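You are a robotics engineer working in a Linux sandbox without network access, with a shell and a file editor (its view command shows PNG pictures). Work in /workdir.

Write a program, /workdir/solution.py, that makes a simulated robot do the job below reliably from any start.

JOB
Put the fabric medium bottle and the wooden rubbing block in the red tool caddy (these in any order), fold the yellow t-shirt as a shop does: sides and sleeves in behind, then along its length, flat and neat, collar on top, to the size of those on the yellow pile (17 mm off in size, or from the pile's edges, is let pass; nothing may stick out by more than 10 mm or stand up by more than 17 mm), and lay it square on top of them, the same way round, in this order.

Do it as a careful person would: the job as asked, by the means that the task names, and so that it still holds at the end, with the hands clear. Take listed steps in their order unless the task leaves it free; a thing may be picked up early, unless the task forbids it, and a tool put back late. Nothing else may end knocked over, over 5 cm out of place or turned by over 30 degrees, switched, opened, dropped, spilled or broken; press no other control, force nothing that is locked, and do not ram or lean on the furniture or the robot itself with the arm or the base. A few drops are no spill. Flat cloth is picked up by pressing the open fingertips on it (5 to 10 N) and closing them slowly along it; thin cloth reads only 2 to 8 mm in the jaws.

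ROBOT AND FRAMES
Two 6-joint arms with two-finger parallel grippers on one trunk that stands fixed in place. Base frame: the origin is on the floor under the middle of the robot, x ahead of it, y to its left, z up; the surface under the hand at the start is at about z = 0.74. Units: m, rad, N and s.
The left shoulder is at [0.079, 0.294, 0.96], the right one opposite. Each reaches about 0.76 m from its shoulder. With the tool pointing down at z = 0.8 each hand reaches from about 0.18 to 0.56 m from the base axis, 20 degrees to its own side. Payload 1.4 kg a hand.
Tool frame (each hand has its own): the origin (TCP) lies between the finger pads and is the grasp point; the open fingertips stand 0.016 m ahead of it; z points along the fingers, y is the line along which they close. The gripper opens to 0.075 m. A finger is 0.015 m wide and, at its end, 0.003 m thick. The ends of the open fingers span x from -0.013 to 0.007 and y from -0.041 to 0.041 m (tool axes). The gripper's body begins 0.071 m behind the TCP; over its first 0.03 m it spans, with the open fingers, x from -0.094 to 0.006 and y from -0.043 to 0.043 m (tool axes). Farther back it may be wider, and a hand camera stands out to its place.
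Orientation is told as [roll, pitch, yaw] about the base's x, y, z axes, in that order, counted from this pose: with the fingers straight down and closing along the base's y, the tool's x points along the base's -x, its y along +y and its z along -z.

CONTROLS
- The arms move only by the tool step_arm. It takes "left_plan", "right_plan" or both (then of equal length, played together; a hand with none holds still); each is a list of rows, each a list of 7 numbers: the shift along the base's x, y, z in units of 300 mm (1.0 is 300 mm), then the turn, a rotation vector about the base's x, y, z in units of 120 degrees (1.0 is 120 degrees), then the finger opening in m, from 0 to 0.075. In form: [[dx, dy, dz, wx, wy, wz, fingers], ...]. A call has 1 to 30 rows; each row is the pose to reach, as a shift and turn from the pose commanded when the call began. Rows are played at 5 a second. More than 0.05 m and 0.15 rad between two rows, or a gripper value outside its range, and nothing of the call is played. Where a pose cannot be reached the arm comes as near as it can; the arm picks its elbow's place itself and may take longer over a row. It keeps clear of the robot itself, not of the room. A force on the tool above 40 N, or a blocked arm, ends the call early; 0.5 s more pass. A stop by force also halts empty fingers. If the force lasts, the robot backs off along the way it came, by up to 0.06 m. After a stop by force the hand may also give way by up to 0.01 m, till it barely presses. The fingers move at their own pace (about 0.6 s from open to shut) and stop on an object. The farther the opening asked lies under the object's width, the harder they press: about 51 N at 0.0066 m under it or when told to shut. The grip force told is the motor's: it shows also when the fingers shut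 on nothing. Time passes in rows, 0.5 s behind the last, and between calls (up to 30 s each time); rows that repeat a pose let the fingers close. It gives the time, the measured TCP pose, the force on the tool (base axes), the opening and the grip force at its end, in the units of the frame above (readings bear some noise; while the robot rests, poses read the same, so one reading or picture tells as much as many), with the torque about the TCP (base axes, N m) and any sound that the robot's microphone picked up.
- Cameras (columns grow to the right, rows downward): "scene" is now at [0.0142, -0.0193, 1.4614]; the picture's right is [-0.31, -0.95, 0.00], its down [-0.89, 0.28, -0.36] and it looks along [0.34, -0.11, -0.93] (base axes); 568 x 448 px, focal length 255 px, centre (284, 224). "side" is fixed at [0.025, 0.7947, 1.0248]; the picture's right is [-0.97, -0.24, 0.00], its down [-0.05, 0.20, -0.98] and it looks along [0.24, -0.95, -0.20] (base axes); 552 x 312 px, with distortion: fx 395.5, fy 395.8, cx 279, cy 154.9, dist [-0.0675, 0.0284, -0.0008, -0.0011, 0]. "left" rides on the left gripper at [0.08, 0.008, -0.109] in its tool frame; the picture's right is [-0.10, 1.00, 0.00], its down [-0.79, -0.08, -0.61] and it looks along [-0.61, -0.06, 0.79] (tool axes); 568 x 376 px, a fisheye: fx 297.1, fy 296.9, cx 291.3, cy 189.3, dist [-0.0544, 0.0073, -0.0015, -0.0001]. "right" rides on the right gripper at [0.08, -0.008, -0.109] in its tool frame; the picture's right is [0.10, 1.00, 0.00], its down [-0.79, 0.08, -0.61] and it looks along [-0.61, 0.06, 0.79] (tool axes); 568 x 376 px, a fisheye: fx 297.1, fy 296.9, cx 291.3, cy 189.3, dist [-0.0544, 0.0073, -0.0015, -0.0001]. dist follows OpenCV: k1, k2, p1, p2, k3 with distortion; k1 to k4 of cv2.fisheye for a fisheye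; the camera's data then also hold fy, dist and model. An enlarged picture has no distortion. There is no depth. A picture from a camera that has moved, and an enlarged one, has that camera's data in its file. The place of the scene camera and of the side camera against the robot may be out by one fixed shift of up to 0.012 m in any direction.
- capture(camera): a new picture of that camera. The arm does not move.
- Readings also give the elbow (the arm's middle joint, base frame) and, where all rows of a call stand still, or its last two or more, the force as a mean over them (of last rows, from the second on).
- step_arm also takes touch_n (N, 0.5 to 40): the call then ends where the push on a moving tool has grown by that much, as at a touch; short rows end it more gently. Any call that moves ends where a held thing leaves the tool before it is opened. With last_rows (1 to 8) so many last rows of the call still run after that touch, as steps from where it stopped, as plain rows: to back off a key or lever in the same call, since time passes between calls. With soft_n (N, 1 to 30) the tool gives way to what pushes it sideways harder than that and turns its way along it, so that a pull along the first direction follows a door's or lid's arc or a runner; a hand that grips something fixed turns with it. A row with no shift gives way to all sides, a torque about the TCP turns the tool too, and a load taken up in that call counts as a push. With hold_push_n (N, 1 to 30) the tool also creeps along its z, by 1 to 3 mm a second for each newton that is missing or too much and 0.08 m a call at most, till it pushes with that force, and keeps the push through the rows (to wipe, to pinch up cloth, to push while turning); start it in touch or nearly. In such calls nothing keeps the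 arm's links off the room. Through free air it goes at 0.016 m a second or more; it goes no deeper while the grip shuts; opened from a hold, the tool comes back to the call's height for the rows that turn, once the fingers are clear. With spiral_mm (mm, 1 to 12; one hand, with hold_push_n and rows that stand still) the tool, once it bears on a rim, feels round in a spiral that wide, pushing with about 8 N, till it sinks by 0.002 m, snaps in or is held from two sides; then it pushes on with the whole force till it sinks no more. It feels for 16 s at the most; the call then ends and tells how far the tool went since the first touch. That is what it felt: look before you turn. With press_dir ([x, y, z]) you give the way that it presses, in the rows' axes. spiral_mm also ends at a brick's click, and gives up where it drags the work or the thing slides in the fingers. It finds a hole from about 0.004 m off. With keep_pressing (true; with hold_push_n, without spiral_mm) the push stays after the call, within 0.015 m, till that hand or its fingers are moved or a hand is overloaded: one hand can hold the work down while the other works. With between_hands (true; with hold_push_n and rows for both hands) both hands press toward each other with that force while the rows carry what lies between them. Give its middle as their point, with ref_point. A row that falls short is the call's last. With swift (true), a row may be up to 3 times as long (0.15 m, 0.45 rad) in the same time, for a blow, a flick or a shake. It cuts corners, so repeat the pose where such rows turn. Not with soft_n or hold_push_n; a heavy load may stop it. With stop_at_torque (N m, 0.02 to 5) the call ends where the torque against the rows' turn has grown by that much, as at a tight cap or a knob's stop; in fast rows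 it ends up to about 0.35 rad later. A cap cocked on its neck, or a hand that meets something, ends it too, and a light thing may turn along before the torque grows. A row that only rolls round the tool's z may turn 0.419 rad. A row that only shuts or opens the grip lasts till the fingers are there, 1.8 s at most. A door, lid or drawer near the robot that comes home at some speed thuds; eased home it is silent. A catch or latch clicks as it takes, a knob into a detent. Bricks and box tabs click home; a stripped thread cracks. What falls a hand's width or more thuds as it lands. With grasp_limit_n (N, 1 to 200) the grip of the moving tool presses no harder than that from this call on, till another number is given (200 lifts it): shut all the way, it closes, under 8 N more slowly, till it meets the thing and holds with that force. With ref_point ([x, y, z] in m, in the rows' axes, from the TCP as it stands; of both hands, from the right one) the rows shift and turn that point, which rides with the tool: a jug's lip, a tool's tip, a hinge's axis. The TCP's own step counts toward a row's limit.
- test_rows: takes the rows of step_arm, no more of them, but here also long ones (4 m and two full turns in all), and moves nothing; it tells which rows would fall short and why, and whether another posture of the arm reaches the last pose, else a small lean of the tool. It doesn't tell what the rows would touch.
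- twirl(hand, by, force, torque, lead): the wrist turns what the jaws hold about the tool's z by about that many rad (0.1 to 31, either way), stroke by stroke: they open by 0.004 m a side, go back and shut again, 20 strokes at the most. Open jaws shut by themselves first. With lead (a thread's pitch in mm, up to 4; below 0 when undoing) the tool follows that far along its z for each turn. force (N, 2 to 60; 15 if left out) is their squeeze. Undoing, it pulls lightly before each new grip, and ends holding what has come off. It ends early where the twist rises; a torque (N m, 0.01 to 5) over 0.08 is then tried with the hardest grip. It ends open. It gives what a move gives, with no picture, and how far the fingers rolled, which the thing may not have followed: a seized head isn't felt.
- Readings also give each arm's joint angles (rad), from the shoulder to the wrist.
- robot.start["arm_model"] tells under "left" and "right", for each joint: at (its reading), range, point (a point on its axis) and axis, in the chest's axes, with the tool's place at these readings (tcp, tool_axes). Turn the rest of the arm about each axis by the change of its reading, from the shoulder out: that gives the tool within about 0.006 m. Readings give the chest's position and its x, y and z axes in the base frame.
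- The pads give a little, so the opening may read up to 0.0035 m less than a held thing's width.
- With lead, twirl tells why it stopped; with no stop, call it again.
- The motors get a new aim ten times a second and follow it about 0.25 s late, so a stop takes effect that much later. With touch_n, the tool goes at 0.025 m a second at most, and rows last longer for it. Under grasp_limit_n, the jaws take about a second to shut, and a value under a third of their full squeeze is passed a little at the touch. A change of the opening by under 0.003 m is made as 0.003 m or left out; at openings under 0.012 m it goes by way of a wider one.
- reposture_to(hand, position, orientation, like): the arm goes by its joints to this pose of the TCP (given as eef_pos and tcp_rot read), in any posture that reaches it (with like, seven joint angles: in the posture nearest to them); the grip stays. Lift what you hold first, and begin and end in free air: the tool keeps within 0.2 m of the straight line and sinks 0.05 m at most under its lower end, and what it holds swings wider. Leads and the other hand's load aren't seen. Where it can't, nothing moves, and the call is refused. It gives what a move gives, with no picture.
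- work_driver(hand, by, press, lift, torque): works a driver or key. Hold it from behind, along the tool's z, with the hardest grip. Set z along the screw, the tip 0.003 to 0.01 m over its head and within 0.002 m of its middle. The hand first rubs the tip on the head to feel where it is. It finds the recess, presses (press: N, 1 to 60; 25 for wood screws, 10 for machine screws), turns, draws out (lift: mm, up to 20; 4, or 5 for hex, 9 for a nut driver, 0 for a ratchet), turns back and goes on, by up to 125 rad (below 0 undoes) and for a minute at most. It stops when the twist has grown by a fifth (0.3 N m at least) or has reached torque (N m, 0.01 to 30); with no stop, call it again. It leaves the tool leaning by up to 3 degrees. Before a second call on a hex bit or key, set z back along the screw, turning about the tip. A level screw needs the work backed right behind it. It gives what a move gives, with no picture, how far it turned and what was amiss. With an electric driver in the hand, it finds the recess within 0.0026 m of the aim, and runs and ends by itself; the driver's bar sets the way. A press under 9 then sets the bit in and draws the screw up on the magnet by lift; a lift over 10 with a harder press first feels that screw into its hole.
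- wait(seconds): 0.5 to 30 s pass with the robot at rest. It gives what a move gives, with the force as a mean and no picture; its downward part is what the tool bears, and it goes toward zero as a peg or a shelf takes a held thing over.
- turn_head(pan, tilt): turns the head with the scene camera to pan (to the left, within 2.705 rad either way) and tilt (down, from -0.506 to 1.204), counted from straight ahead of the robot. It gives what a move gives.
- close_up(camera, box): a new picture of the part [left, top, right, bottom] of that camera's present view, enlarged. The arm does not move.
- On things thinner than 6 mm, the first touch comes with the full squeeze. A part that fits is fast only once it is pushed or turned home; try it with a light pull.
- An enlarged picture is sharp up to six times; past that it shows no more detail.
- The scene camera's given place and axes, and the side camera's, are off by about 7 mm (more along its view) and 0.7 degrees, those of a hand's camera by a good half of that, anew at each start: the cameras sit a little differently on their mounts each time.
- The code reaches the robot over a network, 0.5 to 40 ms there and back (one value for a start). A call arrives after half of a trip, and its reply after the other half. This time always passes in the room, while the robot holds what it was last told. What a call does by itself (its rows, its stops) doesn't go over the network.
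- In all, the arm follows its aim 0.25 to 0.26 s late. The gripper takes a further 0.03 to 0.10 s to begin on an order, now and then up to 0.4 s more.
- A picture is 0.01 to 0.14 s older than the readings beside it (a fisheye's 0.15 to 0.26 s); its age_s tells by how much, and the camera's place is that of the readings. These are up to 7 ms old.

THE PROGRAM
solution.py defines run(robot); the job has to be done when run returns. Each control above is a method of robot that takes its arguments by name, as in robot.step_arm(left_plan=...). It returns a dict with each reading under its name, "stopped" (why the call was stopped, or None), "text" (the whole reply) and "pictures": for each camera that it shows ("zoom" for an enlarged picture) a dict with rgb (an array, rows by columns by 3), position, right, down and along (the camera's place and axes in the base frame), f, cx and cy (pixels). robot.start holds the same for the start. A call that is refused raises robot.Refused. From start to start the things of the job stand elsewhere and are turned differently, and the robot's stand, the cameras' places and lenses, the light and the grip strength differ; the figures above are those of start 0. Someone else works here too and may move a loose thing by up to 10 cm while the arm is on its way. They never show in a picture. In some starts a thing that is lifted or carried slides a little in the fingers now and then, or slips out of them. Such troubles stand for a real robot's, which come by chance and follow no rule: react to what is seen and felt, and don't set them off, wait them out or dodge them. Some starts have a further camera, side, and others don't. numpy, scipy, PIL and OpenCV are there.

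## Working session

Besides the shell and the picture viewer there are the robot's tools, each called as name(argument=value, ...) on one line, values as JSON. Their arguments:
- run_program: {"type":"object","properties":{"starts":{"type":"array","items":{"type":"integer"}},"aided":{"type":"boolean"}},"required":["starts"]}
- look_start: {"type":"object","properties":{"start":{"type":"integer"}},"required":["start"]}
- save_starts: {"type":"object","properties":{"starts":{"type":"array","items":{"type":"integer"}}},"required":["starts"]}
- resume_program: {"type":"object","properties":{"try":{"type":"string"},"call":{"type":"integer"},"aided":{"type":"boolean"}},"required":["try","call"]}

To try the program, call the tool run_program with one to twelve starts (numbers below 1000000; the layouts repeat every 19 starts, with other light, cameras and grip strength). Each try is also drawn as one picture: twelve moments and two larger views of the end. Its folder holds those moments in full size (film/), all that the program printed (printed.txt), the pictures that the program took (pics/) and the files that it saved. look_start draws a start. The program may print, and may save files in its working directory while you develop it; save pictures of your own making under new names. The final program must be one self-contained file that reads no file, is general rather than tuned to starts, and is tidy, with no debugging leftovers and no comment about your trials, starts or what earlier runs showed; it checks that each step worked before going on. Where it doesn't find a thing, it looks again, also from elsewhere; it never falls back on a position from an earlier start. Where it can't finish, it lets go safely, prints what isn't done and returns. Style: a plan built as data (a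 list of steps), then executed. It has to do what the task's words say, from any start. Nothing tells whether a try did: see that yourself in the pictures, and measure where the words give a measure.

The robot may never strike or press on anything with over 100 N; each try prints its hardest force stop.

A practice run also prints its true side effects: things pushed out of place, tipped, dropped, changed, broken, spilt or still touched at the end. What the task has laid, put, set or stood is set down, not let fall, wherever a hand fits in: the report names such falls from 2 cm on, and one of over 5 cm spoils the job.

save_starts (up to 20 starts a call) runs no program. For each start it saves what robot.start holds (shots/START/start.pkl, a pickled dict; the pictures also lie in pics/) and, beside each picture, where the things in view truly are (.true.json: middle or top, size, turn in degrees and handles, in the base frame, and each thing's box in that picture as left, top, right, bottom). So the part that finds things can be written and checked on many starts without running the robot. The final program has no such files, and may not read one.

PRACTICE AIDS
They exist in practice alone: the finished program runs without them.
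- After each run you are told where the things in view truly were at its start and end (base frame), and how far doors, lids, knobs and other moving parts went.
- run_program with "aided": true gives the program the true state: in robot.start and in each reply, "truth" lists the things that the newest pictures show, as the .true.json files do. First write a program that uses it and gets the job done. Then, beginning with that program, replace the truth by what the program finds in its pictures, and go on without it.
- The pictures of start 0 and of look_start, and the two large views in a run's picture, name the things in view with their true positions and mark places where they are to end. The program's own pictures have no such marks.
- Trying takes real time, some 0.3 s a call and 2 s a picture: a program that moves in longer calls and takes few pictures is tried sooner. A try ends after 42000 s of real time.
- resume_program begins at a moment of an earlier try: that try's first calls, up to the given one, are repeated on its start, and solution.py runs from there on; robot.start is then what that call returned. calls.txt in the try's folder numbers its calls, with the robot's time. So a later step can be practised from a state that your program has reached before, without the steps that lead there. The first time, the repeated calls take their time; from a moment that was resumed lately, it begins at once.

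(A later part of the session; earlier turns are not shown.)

```bash
cd /workdir; cat src/d_arms.py src/e_job.py
```

```text
# ---------------------------------------------------------------- arms

SHOULDERS = {"left": np.array([0.06, 0.3, 0.96]), "right": np.array([0.06, -0.3, 0.96])}
OTHER = {"left": "right", "right": "left"}
UPPER_ARM, FOREARM, CRANK = 0.264, np.hypot(0.245, 0.06), np.arctan2(0.06, 0.245)
JOINT_LOWS = np.array([-1.536, 0.035, -1.536, 0.035, -2.059]) + 0.05
JOINT_HIGHS = np.array([2.059, 3.054, 1.536, 3.107, 2.059]) - 0.05
LEAST_SLACK = 0.022
FINGERS_DOWN = np.diag([-1.0, 1.0, -1.0])
TCP_TO_TIP = np.array([-0.003, 0.0, 0.016])
# What sticks out of a hand, in tool axes from the fingertips: the wrist, the camera, the racks and
# the heels of the fingers; and the room that each, and last the wrist's motor, needs from things.
HAND_PARTS = np.array([(-0.041, 0, -0.1823), (0.083, 0, -0.125), (-0.04, 0.08, -0.10), (-0.04, -0.08, -0.10),
                       (-0.091, 0.043, -0.087), (-0.091, -0.043, -0.087)])
PART_ROOM = np.array([0.05, 0.028, 0.02, 0.02, 0.008, 0.008, 0.046])
WRIST_MOTOR = 0.06
# The room that the upper arm, the forearm and the hand's parts need from the other arm.
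ARM_ROOM = np.array([0.085] * 4 + [0.065] + [0.075] * 5 + [0.05] + [0.075, 0.025, 0.02, 0.02, 0.012, 0.012, 0.02])
# Boxes as (least corner, greatest corner).
TABLE = (-1, -2, 0), (2, 2, TABLE_Z + 0.008)
PLATFORM = (-1, -0.46, 0), (0.178, 0.46, 0.842)
ROW_SHIFT, ROW_TURN = 0.043, 0.14
# How far an arm may lie from its readings, as a shift and an angle for each joint, and how much of that is play.
ARM_ERRORS = np.array([0.012, 0.01, 0.008, *np.radians([0.7, 0.4, 0.9, 3.0, 2.0, 1.5])])
ARM_PLAY = np.array([0.0015, 0.0015, 0.001, *np.radians([0.1, 0.1, 0.1, 0.5, 0.45, 0.4])])
DOWNWARD = {"press_dir": [0, 0, -1]}


def lean_changes(most_yaw, most_roll):
    """Changes of (yaw, pitch, roll), the least disturbing first."""
    changes = np.stack(np.meshgrid(np.arange(-most_yaw, most_yaw + 1, 6), np.arange(-60, 61, 2),
                                   np.arange(-most_roll, most_roll + 1, 3)), -1).reshape(-1, 3)
    return changes[np.argsort(np.square(changes * [1.5, 1, 1]).sum(1), kind="stable")]


ANY_CHANGES, PINCH_CHANGES = lean_changes(12, 63), lean_changes(48, 0)


def attitude(lean):
    """Tool axes for (yaw, pitch, roll). Pitch swings the fingertips ahead, roll swings them to the left."""
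    yaw, pitch, roll = np.moveaxis(np.asarray(lean, float), -1, 0)
    return Rotation.from_euler("ZXY", np.stack([yaw, roll, -pitch], -1), degrees=True).as_matrix() @ FINGERS_DOWN


@dataclass(frozen=True)
class Pose:
    """Where the fingertips are, how the hand leans and how far it is open."""
    tip: np.ndarray
    lean: np.ndarray
    opening: float

    @property
    def tcp(self):
        return self.tip - attitude(self.lean) @ TCP_TO_TIP

    def shifted(self, shift):
        return replace(self, tip=self.tip + shift)

    def opened(self, opening):
        return replace(self, opening=opening)

    def towards(self, other, part):
        return Pose(self.tip + part * (other.tip - self.tip),
                    np.add(self.lean, part * np.subtract(other.lean, self.lean)), other.opening)

    def row_to(self, other):
        turn = Rotation.from_matrix(attitude(other.lean) @ attitude(self.lean).T).as_rotvec()
        return [*(other.tcp - self.tcp) / 0.3, *turn / np.radians(120), other.opening]


PARKED = {"left": Pose(np.array([0.38, 0.42, 1.12]), (15, 60, 0), 0.045),
          "right": Pose(np.array([0.42, -0.42, 1.28]), (-15, 80, 0), 0.045)}


def arm_shape(hand, tip, axes):
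    """For each set of tool axes: points along the arm, and how much more it could stretch (0 past a joint's end)."""
    parts = tip + HAND_PARTS @ axes.transpose(0, 2, 1)
    wrist = parts[:, 0] - SHOULDERS[hand]
    azimuth = np.arctan2(wrist[:, 1], wrist[:, 0])
    turned = Rotation.from_euler("z", -azimuth[:, None]).as_matrix() @ axes @ FINGERS_DOWN
    pitch = np.arctan2(turned[:, 0, 2], turned[:, 2, 2])
    # Places in the arm's plane are complex numbers: up + outward * 1j.
    far = wrist[:, 2] + 1j * (np.hypot(wrist[:, 0], wrist[:, 1]) - 0.02) + 0.074 * np.exp(1j * pitch)
    bend = np.arccos(np.clip((abs(far) ** 2 - UPPER_ARM ** 2 - FOREARM ** 2) / (2 * UPPER_ARM * FOREARM), -1, 1))
    shoulder = np.angle(far) - np.angle(UPPER_ARM + FOREARM * np.exp(1j * bend))
    joints = np.stack([shoulder, bend + CRANK, pitch + np.pi - shoulder - bend - CRANK,
                       np.arccos(np.clip(turned[:, 1, 2], -1, 1)), np.arctan2(turned[:, 1, 0], turned[:, 1, 1])], 1)
    chain = np.hstack([np.outer(np.exp(1j * shoulder), np.linspace(0.05, UPPER_ARM, 5)),
                       far[:, None] - np.outer(np.exp(1j * (shoulder + bend + CRANK)), np.linspace(0.245, 0, 6)),
                       (far - (0.074 - 1j * WRIST_MOTOR) * np.exp(1j * pitch))[:, None]])
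    outward, azimuth = chain.imag + 0.02, azimuth[:, None]
    links = SHOULDERS[hand] + np.stack([outward * np.cos(azimuth), outward * np.sin(azimuth), chain.real], -1)
    within = ((joints > JOINT_LOWS) & (joints < JOINT_HIGHS)).all(1)
    return np.concatenate([links[:, :-1], parts, links[:, -1:]], 1), (UPPER_ARM + FOREARM - abs(far)) * within


def leverage(hand, pose):
    """How the fingertips shift and turn with a shift of the whole arm and with an error in each of its six joints."""
    axes, shoulder = attitude([pose.lean]), SHOULDERS[hand]
    elbow, forearm, wrist = arm_shape(hand, pose.tip, axes)[0][0, [4, 10, 11]]
    across = normed(np.cross(UP, wrist - shoulder))
    joints = np.array([UP, across, across, across, normed(np.cross(across, wrist - forearm)), axes[0, :, 2]])
    levers = pose.tip - np.array([shoulder, shoulder, elbow, forearm, wrist, wrist])
    return np.hstack([np.eye(6, 3), np.hstack([np.cross(joints, levers), joints]).T])


def spaced(at, ends, pace):
    """Evenly spaced rows ({hand: pose}) from one row to another."""
    need = 0.0
    for hand, end in ends.items():
        yaw, pitch, roll = np.radians(np.abs(np.subtract(end.lean, at[hand].lean)))
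        need = max(need, np.linalg.norm(end.tip - at[hand].tip) / pace, np.hypot(yaw + pitch, roll) / ROW_TURN)
    count = max(1, int(np.ceil(need - 1e-6)))
    return [{hand: at[hand].towards(end, k / count) for hand, end in ends.items()} for k in range(1, count + 1)]


class Arms:
    """Moves the hands. Places are as the scene camera sees them; `errors` are what the arms' readings miss of that."""

    def __init__(self, robot):
        self.robot = robot
        self.reading = robot.start
        self.obstacles = {"table": TABLE, "platform": PLATFORM}
        self.errors = {hand: np.zeros(9) for hand in HANDS}
        self.doubts = {hand: np.diag(ARM_ERRORS) ** 2 for hand in HANDS}
        self.aim = {hand: self.measured(hand) for hand in HANDS}

    def width(self, hand):
        return self.reading[hand + "_width"]

    def offset(self, hand, pose):
        """How far the fingertips truly lie from where they are read, in some pose."""
        return leverage(hand, pose)[:3] @ self.errors[hand]

    def as_read(self, hand, pose):
        return pose.shifted(-self.offset(hand, pose))

    def read(self, hand):
        turn = Rotation.from_euler("xyz", self.reading[hand + "_tcp_rot"])
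        yaw, roll, pitch = turn.as_euler("ZXY", degrees=True)
        tip = self.reading[hand + "_eef_pos"] + turn.apply(FINGERS_DOWN @ TCP_TO_TIP)
        return Pose(tip, np.array([yaw, -pitch, roll]), min(self.width(hand), 0.075))

    def measured(self, hand):
        pose = self.read(hand)
        return pose.shifted(self.offset(hand, pose))

    def levelled(self, hand, pose):
        """The pose, rolled against the hand's present error, so that both fingertips are truly as high."""
        twist = np.degrees(leverage(hand, pose)[3:5] @ self.errors[hand])
        error = self.measured(hand).lean[2] - self.aim[hand].lean[2] + twist @ unit(pose.lean[0])
        return replace(pose, lean=pose.lean - np.clip([0, 0, error], -7, 7))

    def set_errors(self, hand, errors):
        self.aim[hand] = self.aim[hand].shifted(leverage(hand, self.aim[hand])[:3] @ (errors - self.errors[hand]))
        self.errors[hand] = errors

    def correct(self, hand, shift):
        """Notes that the whole arm lies so much farther on than was thought."""
        self.set_errors(hand, self.errors[hand] + np.pad(shift, (0, 6)))

    def calibrate(self, hand, view, outline):
        """Weighs what a hand's camera shows of an outline against what is known of the arm (a Kalman step).

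        Returns the view from where the camera truly is, or None if the outline is not seen.
        """
        pose = self.read(hand)
        levers, doubt = leverage(hand, pose), self.doubts[hand] + np.diag(ARM_PLAY) ** 2
        expected, spread = levers @ self.errors[hand], levers @ doubt @ levers.T
        view, tip = view.moved(expected, pose.tip), pose.tip + expected[:3]
        fit = register(view, outline, tip, spread, noise=5.0)
        if fit.matched < 160 or np.linalg.norm(fit.motion[:3]) > 0.04:
            return None
        gain = doubt @ levers.T
        self.set_errors(hand, self.errors[hand] + gain @ np.linalg.solve(spread, fit.motion))
        self.doubts[hand] = doubt - gain @ np.linalg.solve(np.eye(6) + fit.knowledge @ spread, fit.knowledge) @ gain.T
        return view.moved(fit.motion, tip)

    def allows(self, hand, tip, leans, other=None, margin=0.005, slack=LEAST_SLACK):
        """For each lean, whether the hand can be at tip with it, clear of things and of the other hand's pose."""
        leans = np.atleast_2d(leans)
        offset = self.offset(hand, Pose(tip, leans[0], 0.0))
        points, spare = arm_shape(hand, tip - offset, attitude(leans))
        free = spare > slack
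        parts = points[:, -len(PART_ROOM):]
        for low, high in [PLATFORM, *(np.subtract(box, offset) for box in self.obstacles.values())]:
            free &= (np.linalg.norm(parts - np.clip(parts, low, high), axis=2) > PART_ROOM).all(1)
        if other is not None:
            others = arm_shape(OTHER[hand], self.as_read(OTHER[hand], other).tip, attitude([other.lean]))[0][0]
            gaps = np.linalg.norm(points[free][:, :, None] - others, axis=3) - ARM_ROOM - ARM_ROOM[:, None]
            free[free] = (gaps > margin).all((1, 2))
        return free

    def posture(self, hand, pose, changes=ANY_CHANGES, **limits):
        """The pose, leaning as little otherwise as the arm needs; None if no lean will do."""
        for some in np.split(changes, [1, 100, 500, 1500, 3000, 6000]):
            if len(some):
                free = self.allows(hand, pose.tip, pose.lean + some, **limits)
                if free.any():
                    return replace(pose, lean=pose.lean + some[free.argmax()])
        return None

    def move(self, ways, pace=ROW_SHIFT):
        """Takes each hand through its list of poses, leaning as it has to. Returns whether they got through."""
        for margin in (0.005, 0.02, 0.035):
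            rows = self._route(ways, pace, margin)
            samples = [rows[k] for k in np.linspace(0, len(rows) - 1, min(len(rows), 30)).round().astype(int)]
            if "fall short" not in self.robot.test_rows(**self._plans(samples))["text"]:
                return self.play(rows)
        raise Trouble("an arm finds no clear way")

    def _route(self, ways, pace, margin):
        """The rows along the ways. Where both hands move, the left one makes room for the right one."""
        rows, at = [], self.aim
        for leg in zip(*ways.values()):
            ends = dict(zip(ways, leg))
            for row in spaced(at, ends, pace):
                for hand in sorted(row, reverse=True):
                    other = None if hand == "right" and "left" in row else {**self.aim, **row}[OTHER[hand]]
                    row[hand] = (self.posture(hand, row[hand], other=other, margin=margin)
                                 or self.posture(hand, row[hand], other=other, margin=-0.01, slack=0.008) or row[hand])
                rows.append(row)
            at = ends
        return rows

    def _plans(self, rows):
        starts = {hand: self.as_read(hand, self.aim[hand]) for hand in rows[0]}
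        return {hand + "_plan": [start.row_to(self.as_read(hand, row[hand])) for row in rows] for hand, start in starts.items()}

    def play(self, rows, pace=ROW_SHIFT, **options):
        """Plays rows ({hand: pose}) as they are. Returns whether they ran to their end."""
        rows = [row for at, ends in zip([self.aim] + rows, rows) for row in spaced(at, ends, pace)]
        for part in np.array_split(np.array(rows), -(-len(rows) // 30)):
            self.reading = self.robot.step_arm(**self._plans(part), **options)
            ended = self.reading["stopped"] is None and "out of reach" not in self.reading["text"]
            for hand, pose in part[-1].items():
                self.aim[hand] = pose if ended else self.measured(hand).opened(pose.opening)
                if "hold_push_n" in options:
                    sink = self.measured(hand).tip[2] - 0.006 - self.aim[hand].tip[2]
                    self.aim[hand] = self.aim[hand].shifted(sink * UP)
            if not ended:
                return False
        return True

    def settle(self, goals, keep=np.eye(3)):
        """Takes up most of the lag of the soft joints. `keep` projects out directions that must not be forced."""
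        misses = {hand: keep @ (goal.tip - self.measured(hand).tip) for hand, goal in goals.items()}
        row = {hand: self.aim[hand].shifted(np.clip(0.7 * miss, -0.012, 0.012))
               for hand, miss in misses.items() if np.linalg.norm(miss) > 0.0035}
        if row:
            self.play([row])

    def grip(self, hands, opening, **options):
        return self.play([{hand: self.aim[hand].opened(opening) for hand in hands}], **options)

    def touch_down(self, hands, force):
        """Lets the hands creep down until they press with the force. Returns whether all of them do."""
        for _ in range(6):
            heights = {hand: self.measured(hand).tip[2] for hand in hands}
            self.play([{hand: self.aim[hand] for hand in hands}] * 3, hold_push_n=force, **DOWNWARD)
            hands = [hand for hand, z in heights.items()
                     if z - self.measured(hand).tip[2] > 0.0015 or self.reading[hand + "_wrist_force"][2] < force]
            if not hands:
                break
        return not hands

    def park(self, hands=HANDS, rise=0.05):
        """Takes the hands out of the scene camera's way, where the commanded poses are set anew."""
        self.move({hand: [self.aim[hand].shifted(rise * UP), PARKED[hand]] for hand in hands})
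        for hand in hands:
            turn = Rotation.from_matrix(attitude(self.aim[hand].lean) @ FINGERS_DOWN)
            self.reading = self.robot.reposture_to(
                hand=hand, position=self.as_read(hand, self.aim[hand]).tcp.tolist(),
                orientation=turn.as_euler("xyz").tolist(), like=list(self.reading[hand + "_joint angles"]))

# ---------------------------------------------------------------- the job

class Job:
    """The robot, and what is known of the table."""

    def __init__(self, robot):
        self.robot = robot
        self.arms = Arms(robot)
        self.overview = None
        self.scene_error = np.zeros(6)
        self.camera_shifts = {hand: [] for hand in HANDS}
        self.table_edge = None
        self.shirt = None
        self.marks = None
        self.packet_length = None
        self.packet_edges = None
        self.pile = None
        self.pile_top = None
        self.pile_home = None
        self.caddy = None
        self.things = {}

    def scene_view(self, picture):
        view = View(picture)
        return view.moved(self.scene_error, view.position)

    def look_round(self):
        self.overview = self.scene_view(self.robot.capture(camera="scene")["pictures"]["scene"])
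        return self.overview

    def look(self, box):
        """An enlarged scene picture of a box on the table."""
        corners = [(x, y, z) for x in box[:2] for y in box[2:] for z in (TABLE_Z, TABLE_Z + 0.1)]
        pixels = np.clip(self.overview.project(corners), 0, self.overview.light.shape[::-1]).astype(int)
        reply = self.robot.close_up(camera="scene", box=[*pixels.min(0).tolist(), *pixels.max(0).tolist()])
        return self.scene_view(reply["pictures"]["zoom"])

    def sight(self, hand, outline):
        """Learns where a hand truly is from how its camera sees a known outline. Returns its view if it does."""
        view, pose = View(self.robot.capture(camera=hand)["pictures"][hand]), self.arms.read(hand)
        axes, shifts = attitude(pose.lean), self.camera_shifts[hand]
        if pose.opening > 0.04 and self.arms.aim[hand].opening > 0.04 and pose.tip[2] > CLOTH_Z + 0.04:
            fingertips = pose.tip + [(0.01, side * (pose.opening / 2 + 0.0015), 0) for side in (1, -1)] @ axes.T
            shift = camera_shift(view, fingertips)
            shifts += [] if shift is None else [shift @ axes]
        view.position = view.position + axes @ np.median(shifts or [np.zeros(3)], 0)
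        return self.arms.calibrate(hand, view, outline)

    def approach(self, goals):
        """Brings the hands in from above and from the left, which takes up the play in the joints alike each time."""
        self.arms.move({hand: [goal.shifted(raised(0.028 * unit(heading(goal.tip - SHOULDERS[hand]) + 90), 0.02)), goal]
                        for hand, goal in goals.items()})

    def home_in(self, goals, outline):
        """Brings the hands to their goals, looks, and returns how far each trails its command."""
        self.approach(goals)
        for hand in goals:
            self.sight(hand, outline)
        return {hand: self.arms.measured(hand).tip - self.arms.aim[hand].tip for hand in goals}

    def avoid(self, name, points, top):
        box = box_round(points, 0.0)
        self.arms.obstacles[name] = ((box[0], box[2], 0.0), (box[1], box[3], top))

    def set_pile(self, frame, top):
        self.pile, self.pile_top = frame, top
        self.avoid("pile", frame.at(CORNERS * [FOLDED_LENGTH, FOLDED_WIDTH]), top)


def shirt_box(frame):
    return box_round(frame.place(SHIRT_OUTLINE), 0.03)


def see_print(job, near, z):
    """Looks for the print on top of the pile, first near a point, then all over the table. Also returns the view."""
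    for _ in range(3):
        box = box_round(near, 0.19)
        view = job.look(box)
        for oval in find_prints(view, box, z):
            if not is_shirts_print(job, oval) and np.linalg.norm(oval.origin - near) < 0.12:
                return oval, view
        ovals = find_prints(job.look(TABLE_AREA), TABLE_AREA, z)
        near = next((oval.at(-PRINT_ON_PILE) for oval in ovals if not is_shirts_print(job, oval)), near)
    raise Trouble("the pile is not in view")


def is_shirts_print(job, oval):
    return job.shirt and np.linalg.norm(job.shirt.local(oval.origin) - [PRINT_ON_SHIRT, PRINT_FROM_COLLAR], axis=1).min() < 0.08


def see_pile(job, near):
    """The frame of the top shirt of the pile: the origin in its middle, u toward the collar."""
    oval, view = see_print(job, near, PILE_Z)
    guess = oval.shifted(-PRINT_ON_PILE)
    return (fit_outline(view, guess, PILE_OUTLINE) or [guess])[0]


def survey(job):
    """Finds the shirt, the pile and the table's edge, and brings the cameras and the hands to agree."""
    arms = job.arms
    arms.park(rise=0.0)
    for pan, tilt in ((-0.15, 1.0), (-0.3, 1.1), (0.0, 0.9)):
        job.robot.turn_head(pan=pan, tilt=tilt)
        guess = guess_shirt(job.look_round())
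        view = guess and job.look(shirt_box(guess))
        fit = guess and fit_outline(view, guess, SHIRT_OUTLINE, tilt=0.02)
        if fit:
            break
    else:
        raise Trouble("no flat t-shirt in view")
    shirt, job.scene_error = fit
    outline = chart(view.moved(job.scene_error, view.position), shirt_box(shirt), CLOTH_Z)
    arms.move({"left": [Pose(raised(shirt.at((0.1, 0.15)), 0.88), (-30, 0, 0), 0.045)],
               "right": [Pose(raised(shirt.at((0.28, -0.13)), 0.88), (0, 20, 0), 0.045)]})
    for hand in HANDS:
        job.sight(hand, outline)
    common = np.mean([arms.offset(hand, arms.aim[hand]) for hand in HANDS], 0) @ LEVEL
    job.scene_error[:3] -= common
    job.shirt = Frame(shirt.origin - common[:2], shirt.angle)
    for hand in HANDS:
        arms.correct(hand, -common)
    arms.park(rise=0.0)

    view = job.look_round()
    green = view.patches(view.colour("table"), TABLE_AREA, [TABLE_Z], 0.01, cell=0.002)[0]
    job.table_edge = np.percentile(green[:, 0], 0.2)
    arms.obstacles["wall"] = ((-1, -2, 0), (2, green[:, 1].min() + 0.008, 2))
    others = [patch.mean(0) for patch in cloth_patches(view, TABLE_AREA, [PILE_Z], 0.02, cell=0.003)
              if np.linalg.norm(patch.mean(0) - job.shirt.at(SHIRT_MIDDLE)) > 0.2]
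    job.pile_home = see_pile(job, (others or [job.shirt.origin])[0])
    job.set_pile(job.pile_home, PILE_Z)


# ---------------------------------------------------------------- the caddy

@dataclass(frozen=True)
class Thing:
    """Something to be put away. `place` and `set_yaws` are in the caddy's frame."""
    name: str
    find: object
    size: tuple
    height: float
    grip_height: float
    opening: float
    place: tuple
    set_yaws: tuple


BOTTLE = Thing("bottle", find_bottle, (0.04, 0.04), 0.1, 0.046, 0.075, (-0.05, 0.008), (-10, -30, 10))
BLOCK = Thing("block", find_block, (0.07, 0.042), 0.034, 0.026, 0.064, (0.032, -0.003), (12, 24, 36))
CARRY_HEIGHT = 0.08
CADDY_VIEWPOINT = (-0.05, -0.15)


def in_caddy(job, frame):
    return (abs(job.caddy.local(frame.origin)) < CADDY_SIZE / 2 - 0.015).all()


def look_for(job, thing):
    """Looks for a thing and the caddy, first where they are kept, then all over the table."""
    middle = job.shirt.at(SHIRT_MIDDLE)
    for box in ((job.table_edge - 0.01, middle[0] + 0.17, middle[1] + 0.08, middle[1] + 0.52),
                (job.table_edge - 0.01, middle[0] + 0.35, middle[1] - 0.3, middle[1] + 0.6)):
        view = job.look(box)
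        job.caddy = find_caddy(view, box) or job.caddy
        job.things = {other: other.find(view, box) for other in (BOTTLE, BLOCK)}
        if job.things[thing] and job.caddy:
            job.avoid("caddy", job.caddy.at(CORNERS * CADDY_SIZE), TABLE_Z + CADDY_HEIGHT)
            return job.things[thing]
    return None


def finger_room(job, thing, grip):
    """The least gap between the open fingers, set round `grip`, and whatever stands beside a thing."""
    fingers = grip.at([(0, side * (thing.opening / 2 + 0.003)) for side in (1, -1)])
    others = [(frame, other.size) for other, frame in job.things.items() if frame and other is not thing]
    return min(np.linalg.norm(np.maximum(abs(frame.local(fingers)) - np.divide(size, 2), 0), axis=1).min()
               for frame, size in others + [(job.caddy, CADDY_SIZE)])


def roomiest(job, thing, grip):
    """The grip, shifted sideways so that a finger beside a neighbour goes down the middle of the gap."""
    play = (thing.opening - thing.size[1]) / 2
    return grip.shifted((0, max(np.linspace(-0.005, 0.005, 11), key=lambda aside: min(
        finger_room(job, thing, grip.shifted((0, aside))), play - abs(aside)))))


def hold_pose(thing, point, floor, lean):
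    return Pose(raised(point, TABLE_Z + floor + thing.grip_height) + attitude(lean) @ TCP_TO_TIP, lean, thing.opening)


def grips(job, thing, frame):
    """The left hand's poses for taking a thing and for setting it in the caddy, with one pitch for both."""
    azimuth = heading(frame.origin - SHOULDERS["left"][:2])
    if thing is BOTTLE:
        yaws = sorted(0.7 * azimuth + np.array(sorted(range(-80, 81, 10), key=abs)),
                      key=lambda yaw: -min(finger_room(job, thing, Frame(frame.origin, yaw)), 0.025))
    else:
        yaws = [(frame.angle - azimuth + 70) % 180 + azimuth - 70]
    for yaw, pitch, set_yaw in itertools.product(yaws, sorted(range(-36, 40, 2), key=abs), thing.set_yaws):
        poses = (hold_pose(thing, roomiest(job, thing, Frame(frame.origin, yaw)).origin, 0.0, (yaw, pitch, 0)),
                 hold_pose(thing, job.caddy.at(thing.place), 0.004, (job.caddy.angle + set_yaw, pitch, 0)))
        if all(job.arms.allows("left", pose.tip, pose.lean)[0] for pose in poses):
            return poses
    raise Trouble(f"the {thing.name} is out of reach")


def left_hand_view(job):
    return job.sight("left", job.shirt.place(SHIRT_OUTLINE))


def hover_over(job, thing, frame):
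    """Brings the left hand over a thing, following it if it has been moved. Returns where it is."""
    for _ in range(3):
        take, _ = grips(job, thing, frame)
        job.arms.move({"left": [replace(take, tip=raised(take.tip, max(TABLE_Z + thing.height + 0.03, 0.825)))]})
        view = left_hand_view(job)
        seen = thing.find(view, box_round(frame.origin, 0.15)) if view else frame
        if seen is None or np.linalg.norm(seen.origin - frame.origin) < 0.025:
            return seen
        frame = seen
    return None


def holds(job, thing):
    return abs(job.arms.width("left") - thing.size[1]) < 0.011


def pick_up(job, thing, take):
    """Lowers the open fingers round a thing, a little to one side if a finger lands on something, and lifts it."""
    arms = job.arms
    arms.move({"left": [replace(take, tip=raised(take.tip, arms.aim["left"].tip[2]))]}, 0.03)
    for aside in (0.0, -0.004, 0.004, -0.008):
        above = take.shifted(raised(aside * unit(take.lean[0] + 90), thing.height - thing.grip_height + 0.034))
        arms.move({"left": [above]}, 0.03)
        for _ in range(2):
            arms.settle({"left": above}, keep=LEVEL)
        sink = arms.measured("left").tip[2] - take.tip[2]
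        arms.play([{"left": arms.aim["left"].shifted(-sink * UP)}], pace=0.01, touch_n=12)
        if arms.measured("left").tip[2] < take.tip[2] + 0.009:
            arms.grip(["left"], 0.0, grasp_limit_n=35)
            return holds(job, thing) and arms.move({"left": [take.shifted(CARRY_HEIGHT * UP).opened(0.0)]}, 0.03)
        arms.play([{"left": arms.aim["left"].shifted(0.02 * UP)}])
    return False


def set_in_caddy(job, thing, put):
    """Looks at the caddy from beside it, then lowers what the left hand holds onto its floor."""
    arms = job.arms
    above = put.shifted(CARRY_HEIGHT * UP).opened(0.0)
    if not arms.move({"left": [replace(above, tip=raised(job.caddy.at(CADDY_VIEWPOINT), above.tip[2]))]}, 0.03):
        return
    view = left_hand_view(job)
    caddy = view and find_caddy(view, box_round(job.caddy.origin, 0.25)) or job.caddy
    above = above.shifted(raised(caddy.at(thing.place) - job.caddy.at(thing.place), 0.0))
    if not arms.move({"left": [above.shifted(raised(-0.1 * caddy.axes[1], 0.0)), above]}, 0.03):
        return
    for _ in range(2):
        arms.settle({"left": above})
        arms.play([{"left": arms.aim["left"].shifted(-(CARRY_HEIGHT + 0.012) * UP)}], pace=0.008, touch_n=6)
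        if arms.measured("left").tip[2] < put.tip[2] + 0.024 or not holds(job, thing):
            return
        inward = caddy.at(np.multiply(thing.place, (0.6, 0))) - caddy.at(thing.place)
        arms.play([{"left": above}, {"left": (above := above.shifted(raised(inward, 0.0)))}], pace=0.03)


def set_down_and_clear(job, hand, thing):
    """Lowers whatever the hand still holds until it is borne, opens the fingers and parks the hand."""
    arms = job.arms
    lowest = TABLE_Z + thing.grip_height - 0.024
    if holds(job, thing) and arms.measured(hand).tip[2] > lowest + 0.036:
        arms.play([{hand: replace(arms.aim[hand], tip=raised(arms.aim[hand].tip, lowest))}], pace=0.008, touch_n=6)
    arms.grip([hand], max(0.056, arms.aim[hand].opening), grasp_limit_n=200)
    arms.park([hand], rise=max(0.88 - arms.aim[hand].tip[2], 0.0))


def put_in_caddy(job, thing):
    for _ in range(6):
        frame = look_for(job, thing)
        if frame is None:
            continue
        if in_caddy(job, frame):
            job.avoid(thing.name, frame.at(CORNERS * 0.024), TABLE_Z + thing.height + 0.004)
            return
        frame = hover_over(job, thing, frame)
        if frame:
            take, put = grips(job, thing, frame)
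            if pick_up(job, thing, take):
                set_in_caddy(job, thing, put)
        set_down_and_clear(job, "left", thing)
    raise Trouble(f"the {thing.name} is not in the caddy")
```

```bash
cd /workdir; sed -n 1,260p src/f_fold.py
```

```text
# ---------------------------------------------------------------- cloth

PINCH_OPENING, PINCH_PUSH = 0.045, 5
FOUR_PLIES, BOTH_PLIES, ONE_PLY = 0.003, 0.0023, 0.0013
RIDGE, HOVER = 0.018, 0.062
# The way of the opening fingers as (outward, up, opening).
RELEASE = [(0.008, 0.0, 0.024), (0.016, 0.03, 0.024)]


def touching_height(pose):
    """How high the fingertips' middle is when their lowest corner is on the cloth."""
    return CLOTH_Z + np.abs(np.sin(np.radians(pose.lean[1:]))) @ [0.01, pose.opening / 2]


def pinch_pose(job, hand, point, yaw, pitch, **limits):
    pose = Pose(raised(point, CLOTH_Z + 0.005), np.array([yaw, pitch, 0]), PINCH_OPENING)
    return job.arms.posture(hand, pose, PINCH_CHANGES, **limits)


def press_on(job, poses, lags):
    """Sets the open fingertips on the cloth, level, and learns the arms' error in height from the touch."""
    arms = job.arms
    job.approach({hand: pose.shifted(0.04 * UP - lags[hand]) for hand, pose in poses.items()})
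    arms.play([{hand: arms.levelled(hand, pose).shifted(0.01 * UP - lags[hand]) for hand, pose in poses.items()}], pace=0.02)
    if arms.touch_down(poses, PINCH_PUSH):
        for hand, pose in poses.items():
            arms.correct(hand, np.clip(touching_height(pose) - arms.measured(hand).tip[2], -0.02, 0.02) * UP)


def pinch(job, places, outline, least=BOTH_PLIES, along=np.zeros(3)):
    """Presses the open fingertips on the cloth and closes them along it.

    places gives each hand's (point, yaw, pitch); outline is cloth for the hands' cameras to go by.
    In the direction `along` both hands have to miss their points alike.
    """
    arms, misses = job.arms, {}
    poses = {hand: pinch_pose(job, hand, *place) or pinch_pose(job, hand, *place, slack=0.012)
             for hand, place in places.items()}
    if None in poses.values():
        raise Trouble("the shirt is out of reach")
    lags = job.home_in({hand: pose.shifted(HOVER * UP) for hand, pose in poses.items()}, outline)
    for attempt in range(4):
        for _ in range(4):
            press_on(job, poses, lags)
            for hand, pose in poses.items():
                if along.any():
                    job.sight(hand, outline)
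                misses[hand] = LEVEL @ (arms.measured(hand).tip - pose.tip)
            print("misses", misses)
            if all(np.linalg.norm(misses[hand]) < 0.007 for hand in poses) and np.ptp(np.dot(list(misses.values()), along)) < 0.0015:
                break
            others = [misses[hand] @ along * along for hand in misses if hand not in poses]
            lags = {hand: lags[hand] + misses[hand] - sum(others) for hand in poses}
            arms.play([{hand: arms.aim[hand].shifted(0.03 * UP) for hand in poses}])
        else:
            press_on(job, poses, lags)
        arms.grip(poses, 0.0, hold_push_n=PINCH_PUSH, **DOWNWARD)
        poses = {hand: pose.opened(pose.opening + 0.005) for hand, pose in poses.items()
                 if not (least if attempt < 2 else ONE_PLY) <= arms.width(hand) < 0.016}
        if not poses:
            return
        arms.play([{hand: arms.aim[hand].shifted(rise * UP).opened(pose.opening) for hand, pose in poses.items()}
                   for rise in (0.01, 0.04)])
    raise Trouble("the fingers get no hold on the shirt")


def carry_cloth(job, ways, pace):
    if not job.arms.move(ways, pace):
        raise Trouble("an arm was stopped while it carried the shirt")
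    if min(map(job.arms.width, ways)) < 0.001:
        raise Trouble("the shirt slipped out of the fingers")


def let_go(job, hands, outward, way=RELEASE):
    """Opens the fingers so that they wipe the pinched ridge outward, and takes the hands away."""
    arms, outward = job.arms, raised(outward, 0.0)
    arms.move({hand: [arms.aim[hand].shifted(out * outward + up * UP).opened(opening) for out, up, opening in way]
               for hand in hands}, pace=0.016)
    arms.park(hands, rise=0.06)


# ---------------------------------------------------------------- the sides

HEM_POINT, SHOULDER_POINT, SIDE_POINT = np.array([(0.028, 0.092), (0.392, 0.092), (0.13, 0.135)])
HEM_RANGE, STRIP_ANGLE, STRIP_Y = (0.245, 0.303), -5.0, -0.04
TAUT = 0.012
# The way of the held line as (distance to the right of where it ends, height): hanging free, down to
# the right so that the right side lies face down, and back over it so that the left side goes under.
ZIGZAG = [(-0.06, 0.355)] * 4 + [(0.025, 0.316), (0.158, 0.236), (0.235, 0.172),
                                 (0.196, 0.172), (0.1, 0.055), (0.06, 0.026), (RIDGE, 0.012)]
TRAILING = {"left": -30, "right": 0}


def locate_shirt(job, guess, outline):
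    for _ in range(2):
        view = job.look(shirt_box(guess))
        fit = fit_outline(view, guess, outline)
        if fit:
            return fit[0], chart(view, shirt_box(fit[0]), CLOTH_Z)
        guess = guess_shirt(job.look_round()) or guess
    raise Trouble("the shirt does not lie flat where it can be seen")


def hem_in_reach(job):
    """Whether the left hand can pinch the hem with its fingers square to the fold line, and with some reach to spare."""
    pose = pinch_pose(job, "left", job.shirt.at(HEM_POINT) + (0, -0.006), job.shirt.angle, 0)
    return pose is not None and abs(pose.lean[0] - job.shirt.angle) < 15


def shoulder_in_reach(job):
    pose = pinch_pose(job, "right", job.shirt.at(SHOULDER_POINT), job.shirt.angle, 25, slack=0.035)
    return pose is not None and pose.lean[1] < 34


def pinch_and_draw(job, point, in_reach, beyond=0.0):
    """Pinches the flat shirt with the left hand and draws it, away from its middle, till it is in reach."""
    arms = job.arms
    shirt, outline = locate_shirt(job, job.shirt, SHIRT_OUTLINE)
    pinch(job, {"left": (shirt.at(point), shirt.angle, 0)}, outline)
    way = normed(point - SHIRT_MIDDLE)
    for pull in np.arange(0, 0.16, 0.005):
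        job.shirt = shirt.shifted(pull * way)
        if job.shirt.origin[0] < 0.212 or in_reach(job):
            break
    job.shirt = job.shirt.shifted(beyond * way)
    left = Pose(arms.measured("left").tip + raised(job.shirt.origin - shirt.origin, 0.008),
                np.array([*arms.aim["left"].lean[:2], -10]), 0.0)
    right = pinch_pose(job, "right", job.shirt.at(SHOULDER_POINT), shirt.angle, 25)
    carry_cloth(job, {"left": [arms.posture("left", left, other=right, margin=0.025) or left]}, 0.02)


def take_hem(job):
    """Pinches the left fold line at the hem. A shirt that lies too far to the right is first drawn by its side."""
    if not hem_in_reach(job):
        pinch_and_draw(job, SIDE_POINT, hem_in_reach, beyond=0.015)
        let_go(job, ["left"], job.shirt.axes[1])
    pinch_and_draw(job, HEM_POINT, shoulder_in_reach)


def take_shoulder(job):
    job.shirt, outline = locate_shirt(job, job.shirt, SHIRT_OUTLINE[SHIRT_OUTLINE[:, 0] > 0.24])
    pinch(job, {"right": (job.shirt.at(SHOULDER_POINT), job.shirt.angle, 25)}, outline)


def fold_sides(job):
    """Lifts the shirt by the held line and lays it down in a zigzag, which puts both sides in behind."""
    arms = job.arms
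    crease = Frame(np.array([np.clip(job.table_edge + 0.02, *HEM_RANGE), STRIP_Y]), STRIP_ANGLE)
    held = {hand: arms.measured(hand) for hand in HANDS}
    line = held["right"].tip - held["left"].tip
    ways = {}
    for hand, u in (("left", -TAUT / 2), ("right", np.linalg.norm(line) + TAUT / 2)):
        lean = np.array([arms.aim[hand].lean[0] + crease.angle - heading(line), arms.aim[hand].lean[1], 0])
        ways[hand] = [replace(arms.aim[hand], tip=held[hand].tip + 0.04 * UP)]
        ways[hand] += [Pose(raised(crease.at((HEM_POINT[0] + u, -aside)), CLOTH_Z + height), lean, 0.0)
                       for aside, height in ZIGZAG]
        ways[hand][-3:] = [replace(pose, lean=lean + (0, 0, TRAILING[hand])) for pose in ways[hand][-3:]]
    carry_cloth(job, {hand: way[:5] for hand, way in ways.items()}, pace=0.025)
    carry_cloth(job, {hand: way[5:8] for hand, way in ways.items()}, pace=0.025)
    carry_cloth(job, {hand: way[8:] for hand, way in ways.items()}, pace=0.025)
    across = raised(crease.axes[1], 0.0)
    arms.settle({hand: way[-1] for hand, way in ways.items()}, keep=np.outer(across, across))
    let_go(job, HANDS, crease.axes[1])
    job.shirt = crease.shifted((SHIRT_LENGTH, -FOLDED_WIDTH / 2))
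    job.hook("strip")


# ---------------------------------------------------------------- the partly folded shirt

# From here on the shirt's frame has its origin on the middle line, level with the collar's tips.
STRIP_THICKNESS, PACKET_THICKNESS = 0.011, 0.024


def see_folded(job, length, z):
    """A view of the partly folded shirt, and the points that it covers at height z."""
    middle = job.shirt.shifted((-length / 2, 0))
    for box in (box_round(middle.at(CORNERS * [length, FOLDED_WIDTH]), 0.06), TABLE_AREA):
        view = job.look(box)
        patches = cloth_patches(view, box, [z], length / 10)
        if patches:
            return view, min(patches, key=lambda patch: np.linalg.norm(patch.mean(0) - middle.origin))
    raise Trouble("the shirt is not in view")


def folded_edges(view, points, thickness):
    """The edges in space of the partly folded shirt: its rim half way up, its print on top."""
    inside, outline = cKDTree(points[::7]), []
    for part, inner in ((0.4, False), (1.0, True)):
        edges = chart(view, box_round(points, 0.02), CLOTH_Z + part * thickness)
        cover = inside.query_ball_point(edges[:, :2], 0.01, return_length=True)
        outline.append(edges[(cover > 0) & ((cover > 36) == inner)])
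    return np.vstack(outline)


def find_collar(view, guess, z):
    """The point between the collar's tips, which lie at height z near the origin of a frame."""
    patches = cloth_patches(view, box_round(guess.origin, 0.13), [z], 0.002)
    if not patches:
        raise Trouble("the collar is not in view")
    points = np.vstack(patches)
    for _ in range(2):
        u, v = guess.local(points).T
        tips = [points[np.where((abs(side * v - 0.055) < 0.028) & (u < 0.07), u, -1).argmax()] for side in (1, -1)]
        guess = Frame(np.mean(tips, 0), guess.angle)
    return guess.origin


def find_marks(job, view, points, floor, thickness):
    """The middles of the collar and of the print of the partly folded shirt."""
    oval = next(find_prints(view, box_round(points, 0.0), floor + thickness), None)
    if oval is None:
        raise Trouble("the shirt does not lie face up")
    guess = Frame(oval.origin, job.shirt.angle).shifted(-PRINT_FROM_COLLAR)
    return np.array([find_collar(view, guess, floor + 0.003), oval.origin])


def frame_through(marks, points):
    """The frame in which two points lie at two marks, the first of them exactly."""
    return Frame(points[0], heading(points[0] - points[1]) - heading(marks[0] - marks[1])).shifted(-marks[0])


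def side_line(frame, points, side):
    """A frame along the left (1) or right (-1) edge of the shirt with its sides folded in."""
    u, v = frame.local(points).T
    stations = np.arange(0.05 - SHIRT_LENGTH, -0.055, 0.01)
    edge = [side * np.max(side * v[abs(u - station) < 0.002], initial=-1.0) for station in stations]
    slope, offset = np.polyfit(stations, edge, 1)
    return Frame(frame.at((0, offset)), frame.angle + np.degrees(np.arctan(slope)))


def measure_strip(job):
    """Sets the frame of the shirt with its sides folded in, and the places of its marks. Returns its width and edges."""
    view, points = see_folded(job, SHIRT_LENGTH, CLOTH_Z + 0.4 * STRIP_THICKNESS)
    marks = find_marks(job, view, points, CLOTH_Z, STRIP_THICKNESS)
    job.shirt = Frame(marks[0], job.shirt.angle)
    for _ in range(2):
        left, right = (side_line(job.shirt, points, side) for side in (1, -1))
        job.shirt = Frame((left.origin + right.origin) / 2, (left.angle + right.angle) / 2)
    job.marks = job.shirt.local(marks)
    middle = (-SHIRT_LENGTH / 2, 0)
    return np.linalg.norm(left.at(middle) - right.at(middle)), folded_edges(view, points, STRIP_THICKNESS)


def measure_packet(job):
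    """Sets the frame, the length and the edges of the folded shirt."""
    view, points = see_folded(job, FOLDED_LENGTH, CLOTH_Z + 0.4 * PACKET_THICKNESS)
    job.shirt = frame_through(job.marks, find_marks(job, view, points, CLOTH_Z, PACKET_THICKNESS))
    u, v = job.shirt.local(points).T
    job.packet_length = -np.mean([u[abs(v - side * PINCH_ASIDE) < 0.008].min(initial=0.0) for side in (1, -1)])
    job.packet_edges = folded_edges(view, points, PACKET_THICKNESS)


# ---------------------------------------------------------------- the length

# How far the last fold lies from the collar's tips, and each pinch from the middle line.
FOLD_FROM_COLLAR, PINCH_ASIDE = 0.222, 0.055
# How the hands are held across the shirt, as (yaw, pitch): leaning apart, with their bodies side by side.
CROSS_LEANS = {"left": (-98, 38), "right": (78, 36)}
# The way of the held fold as (distance toward the collar, height): up and on till the hem stands on
```

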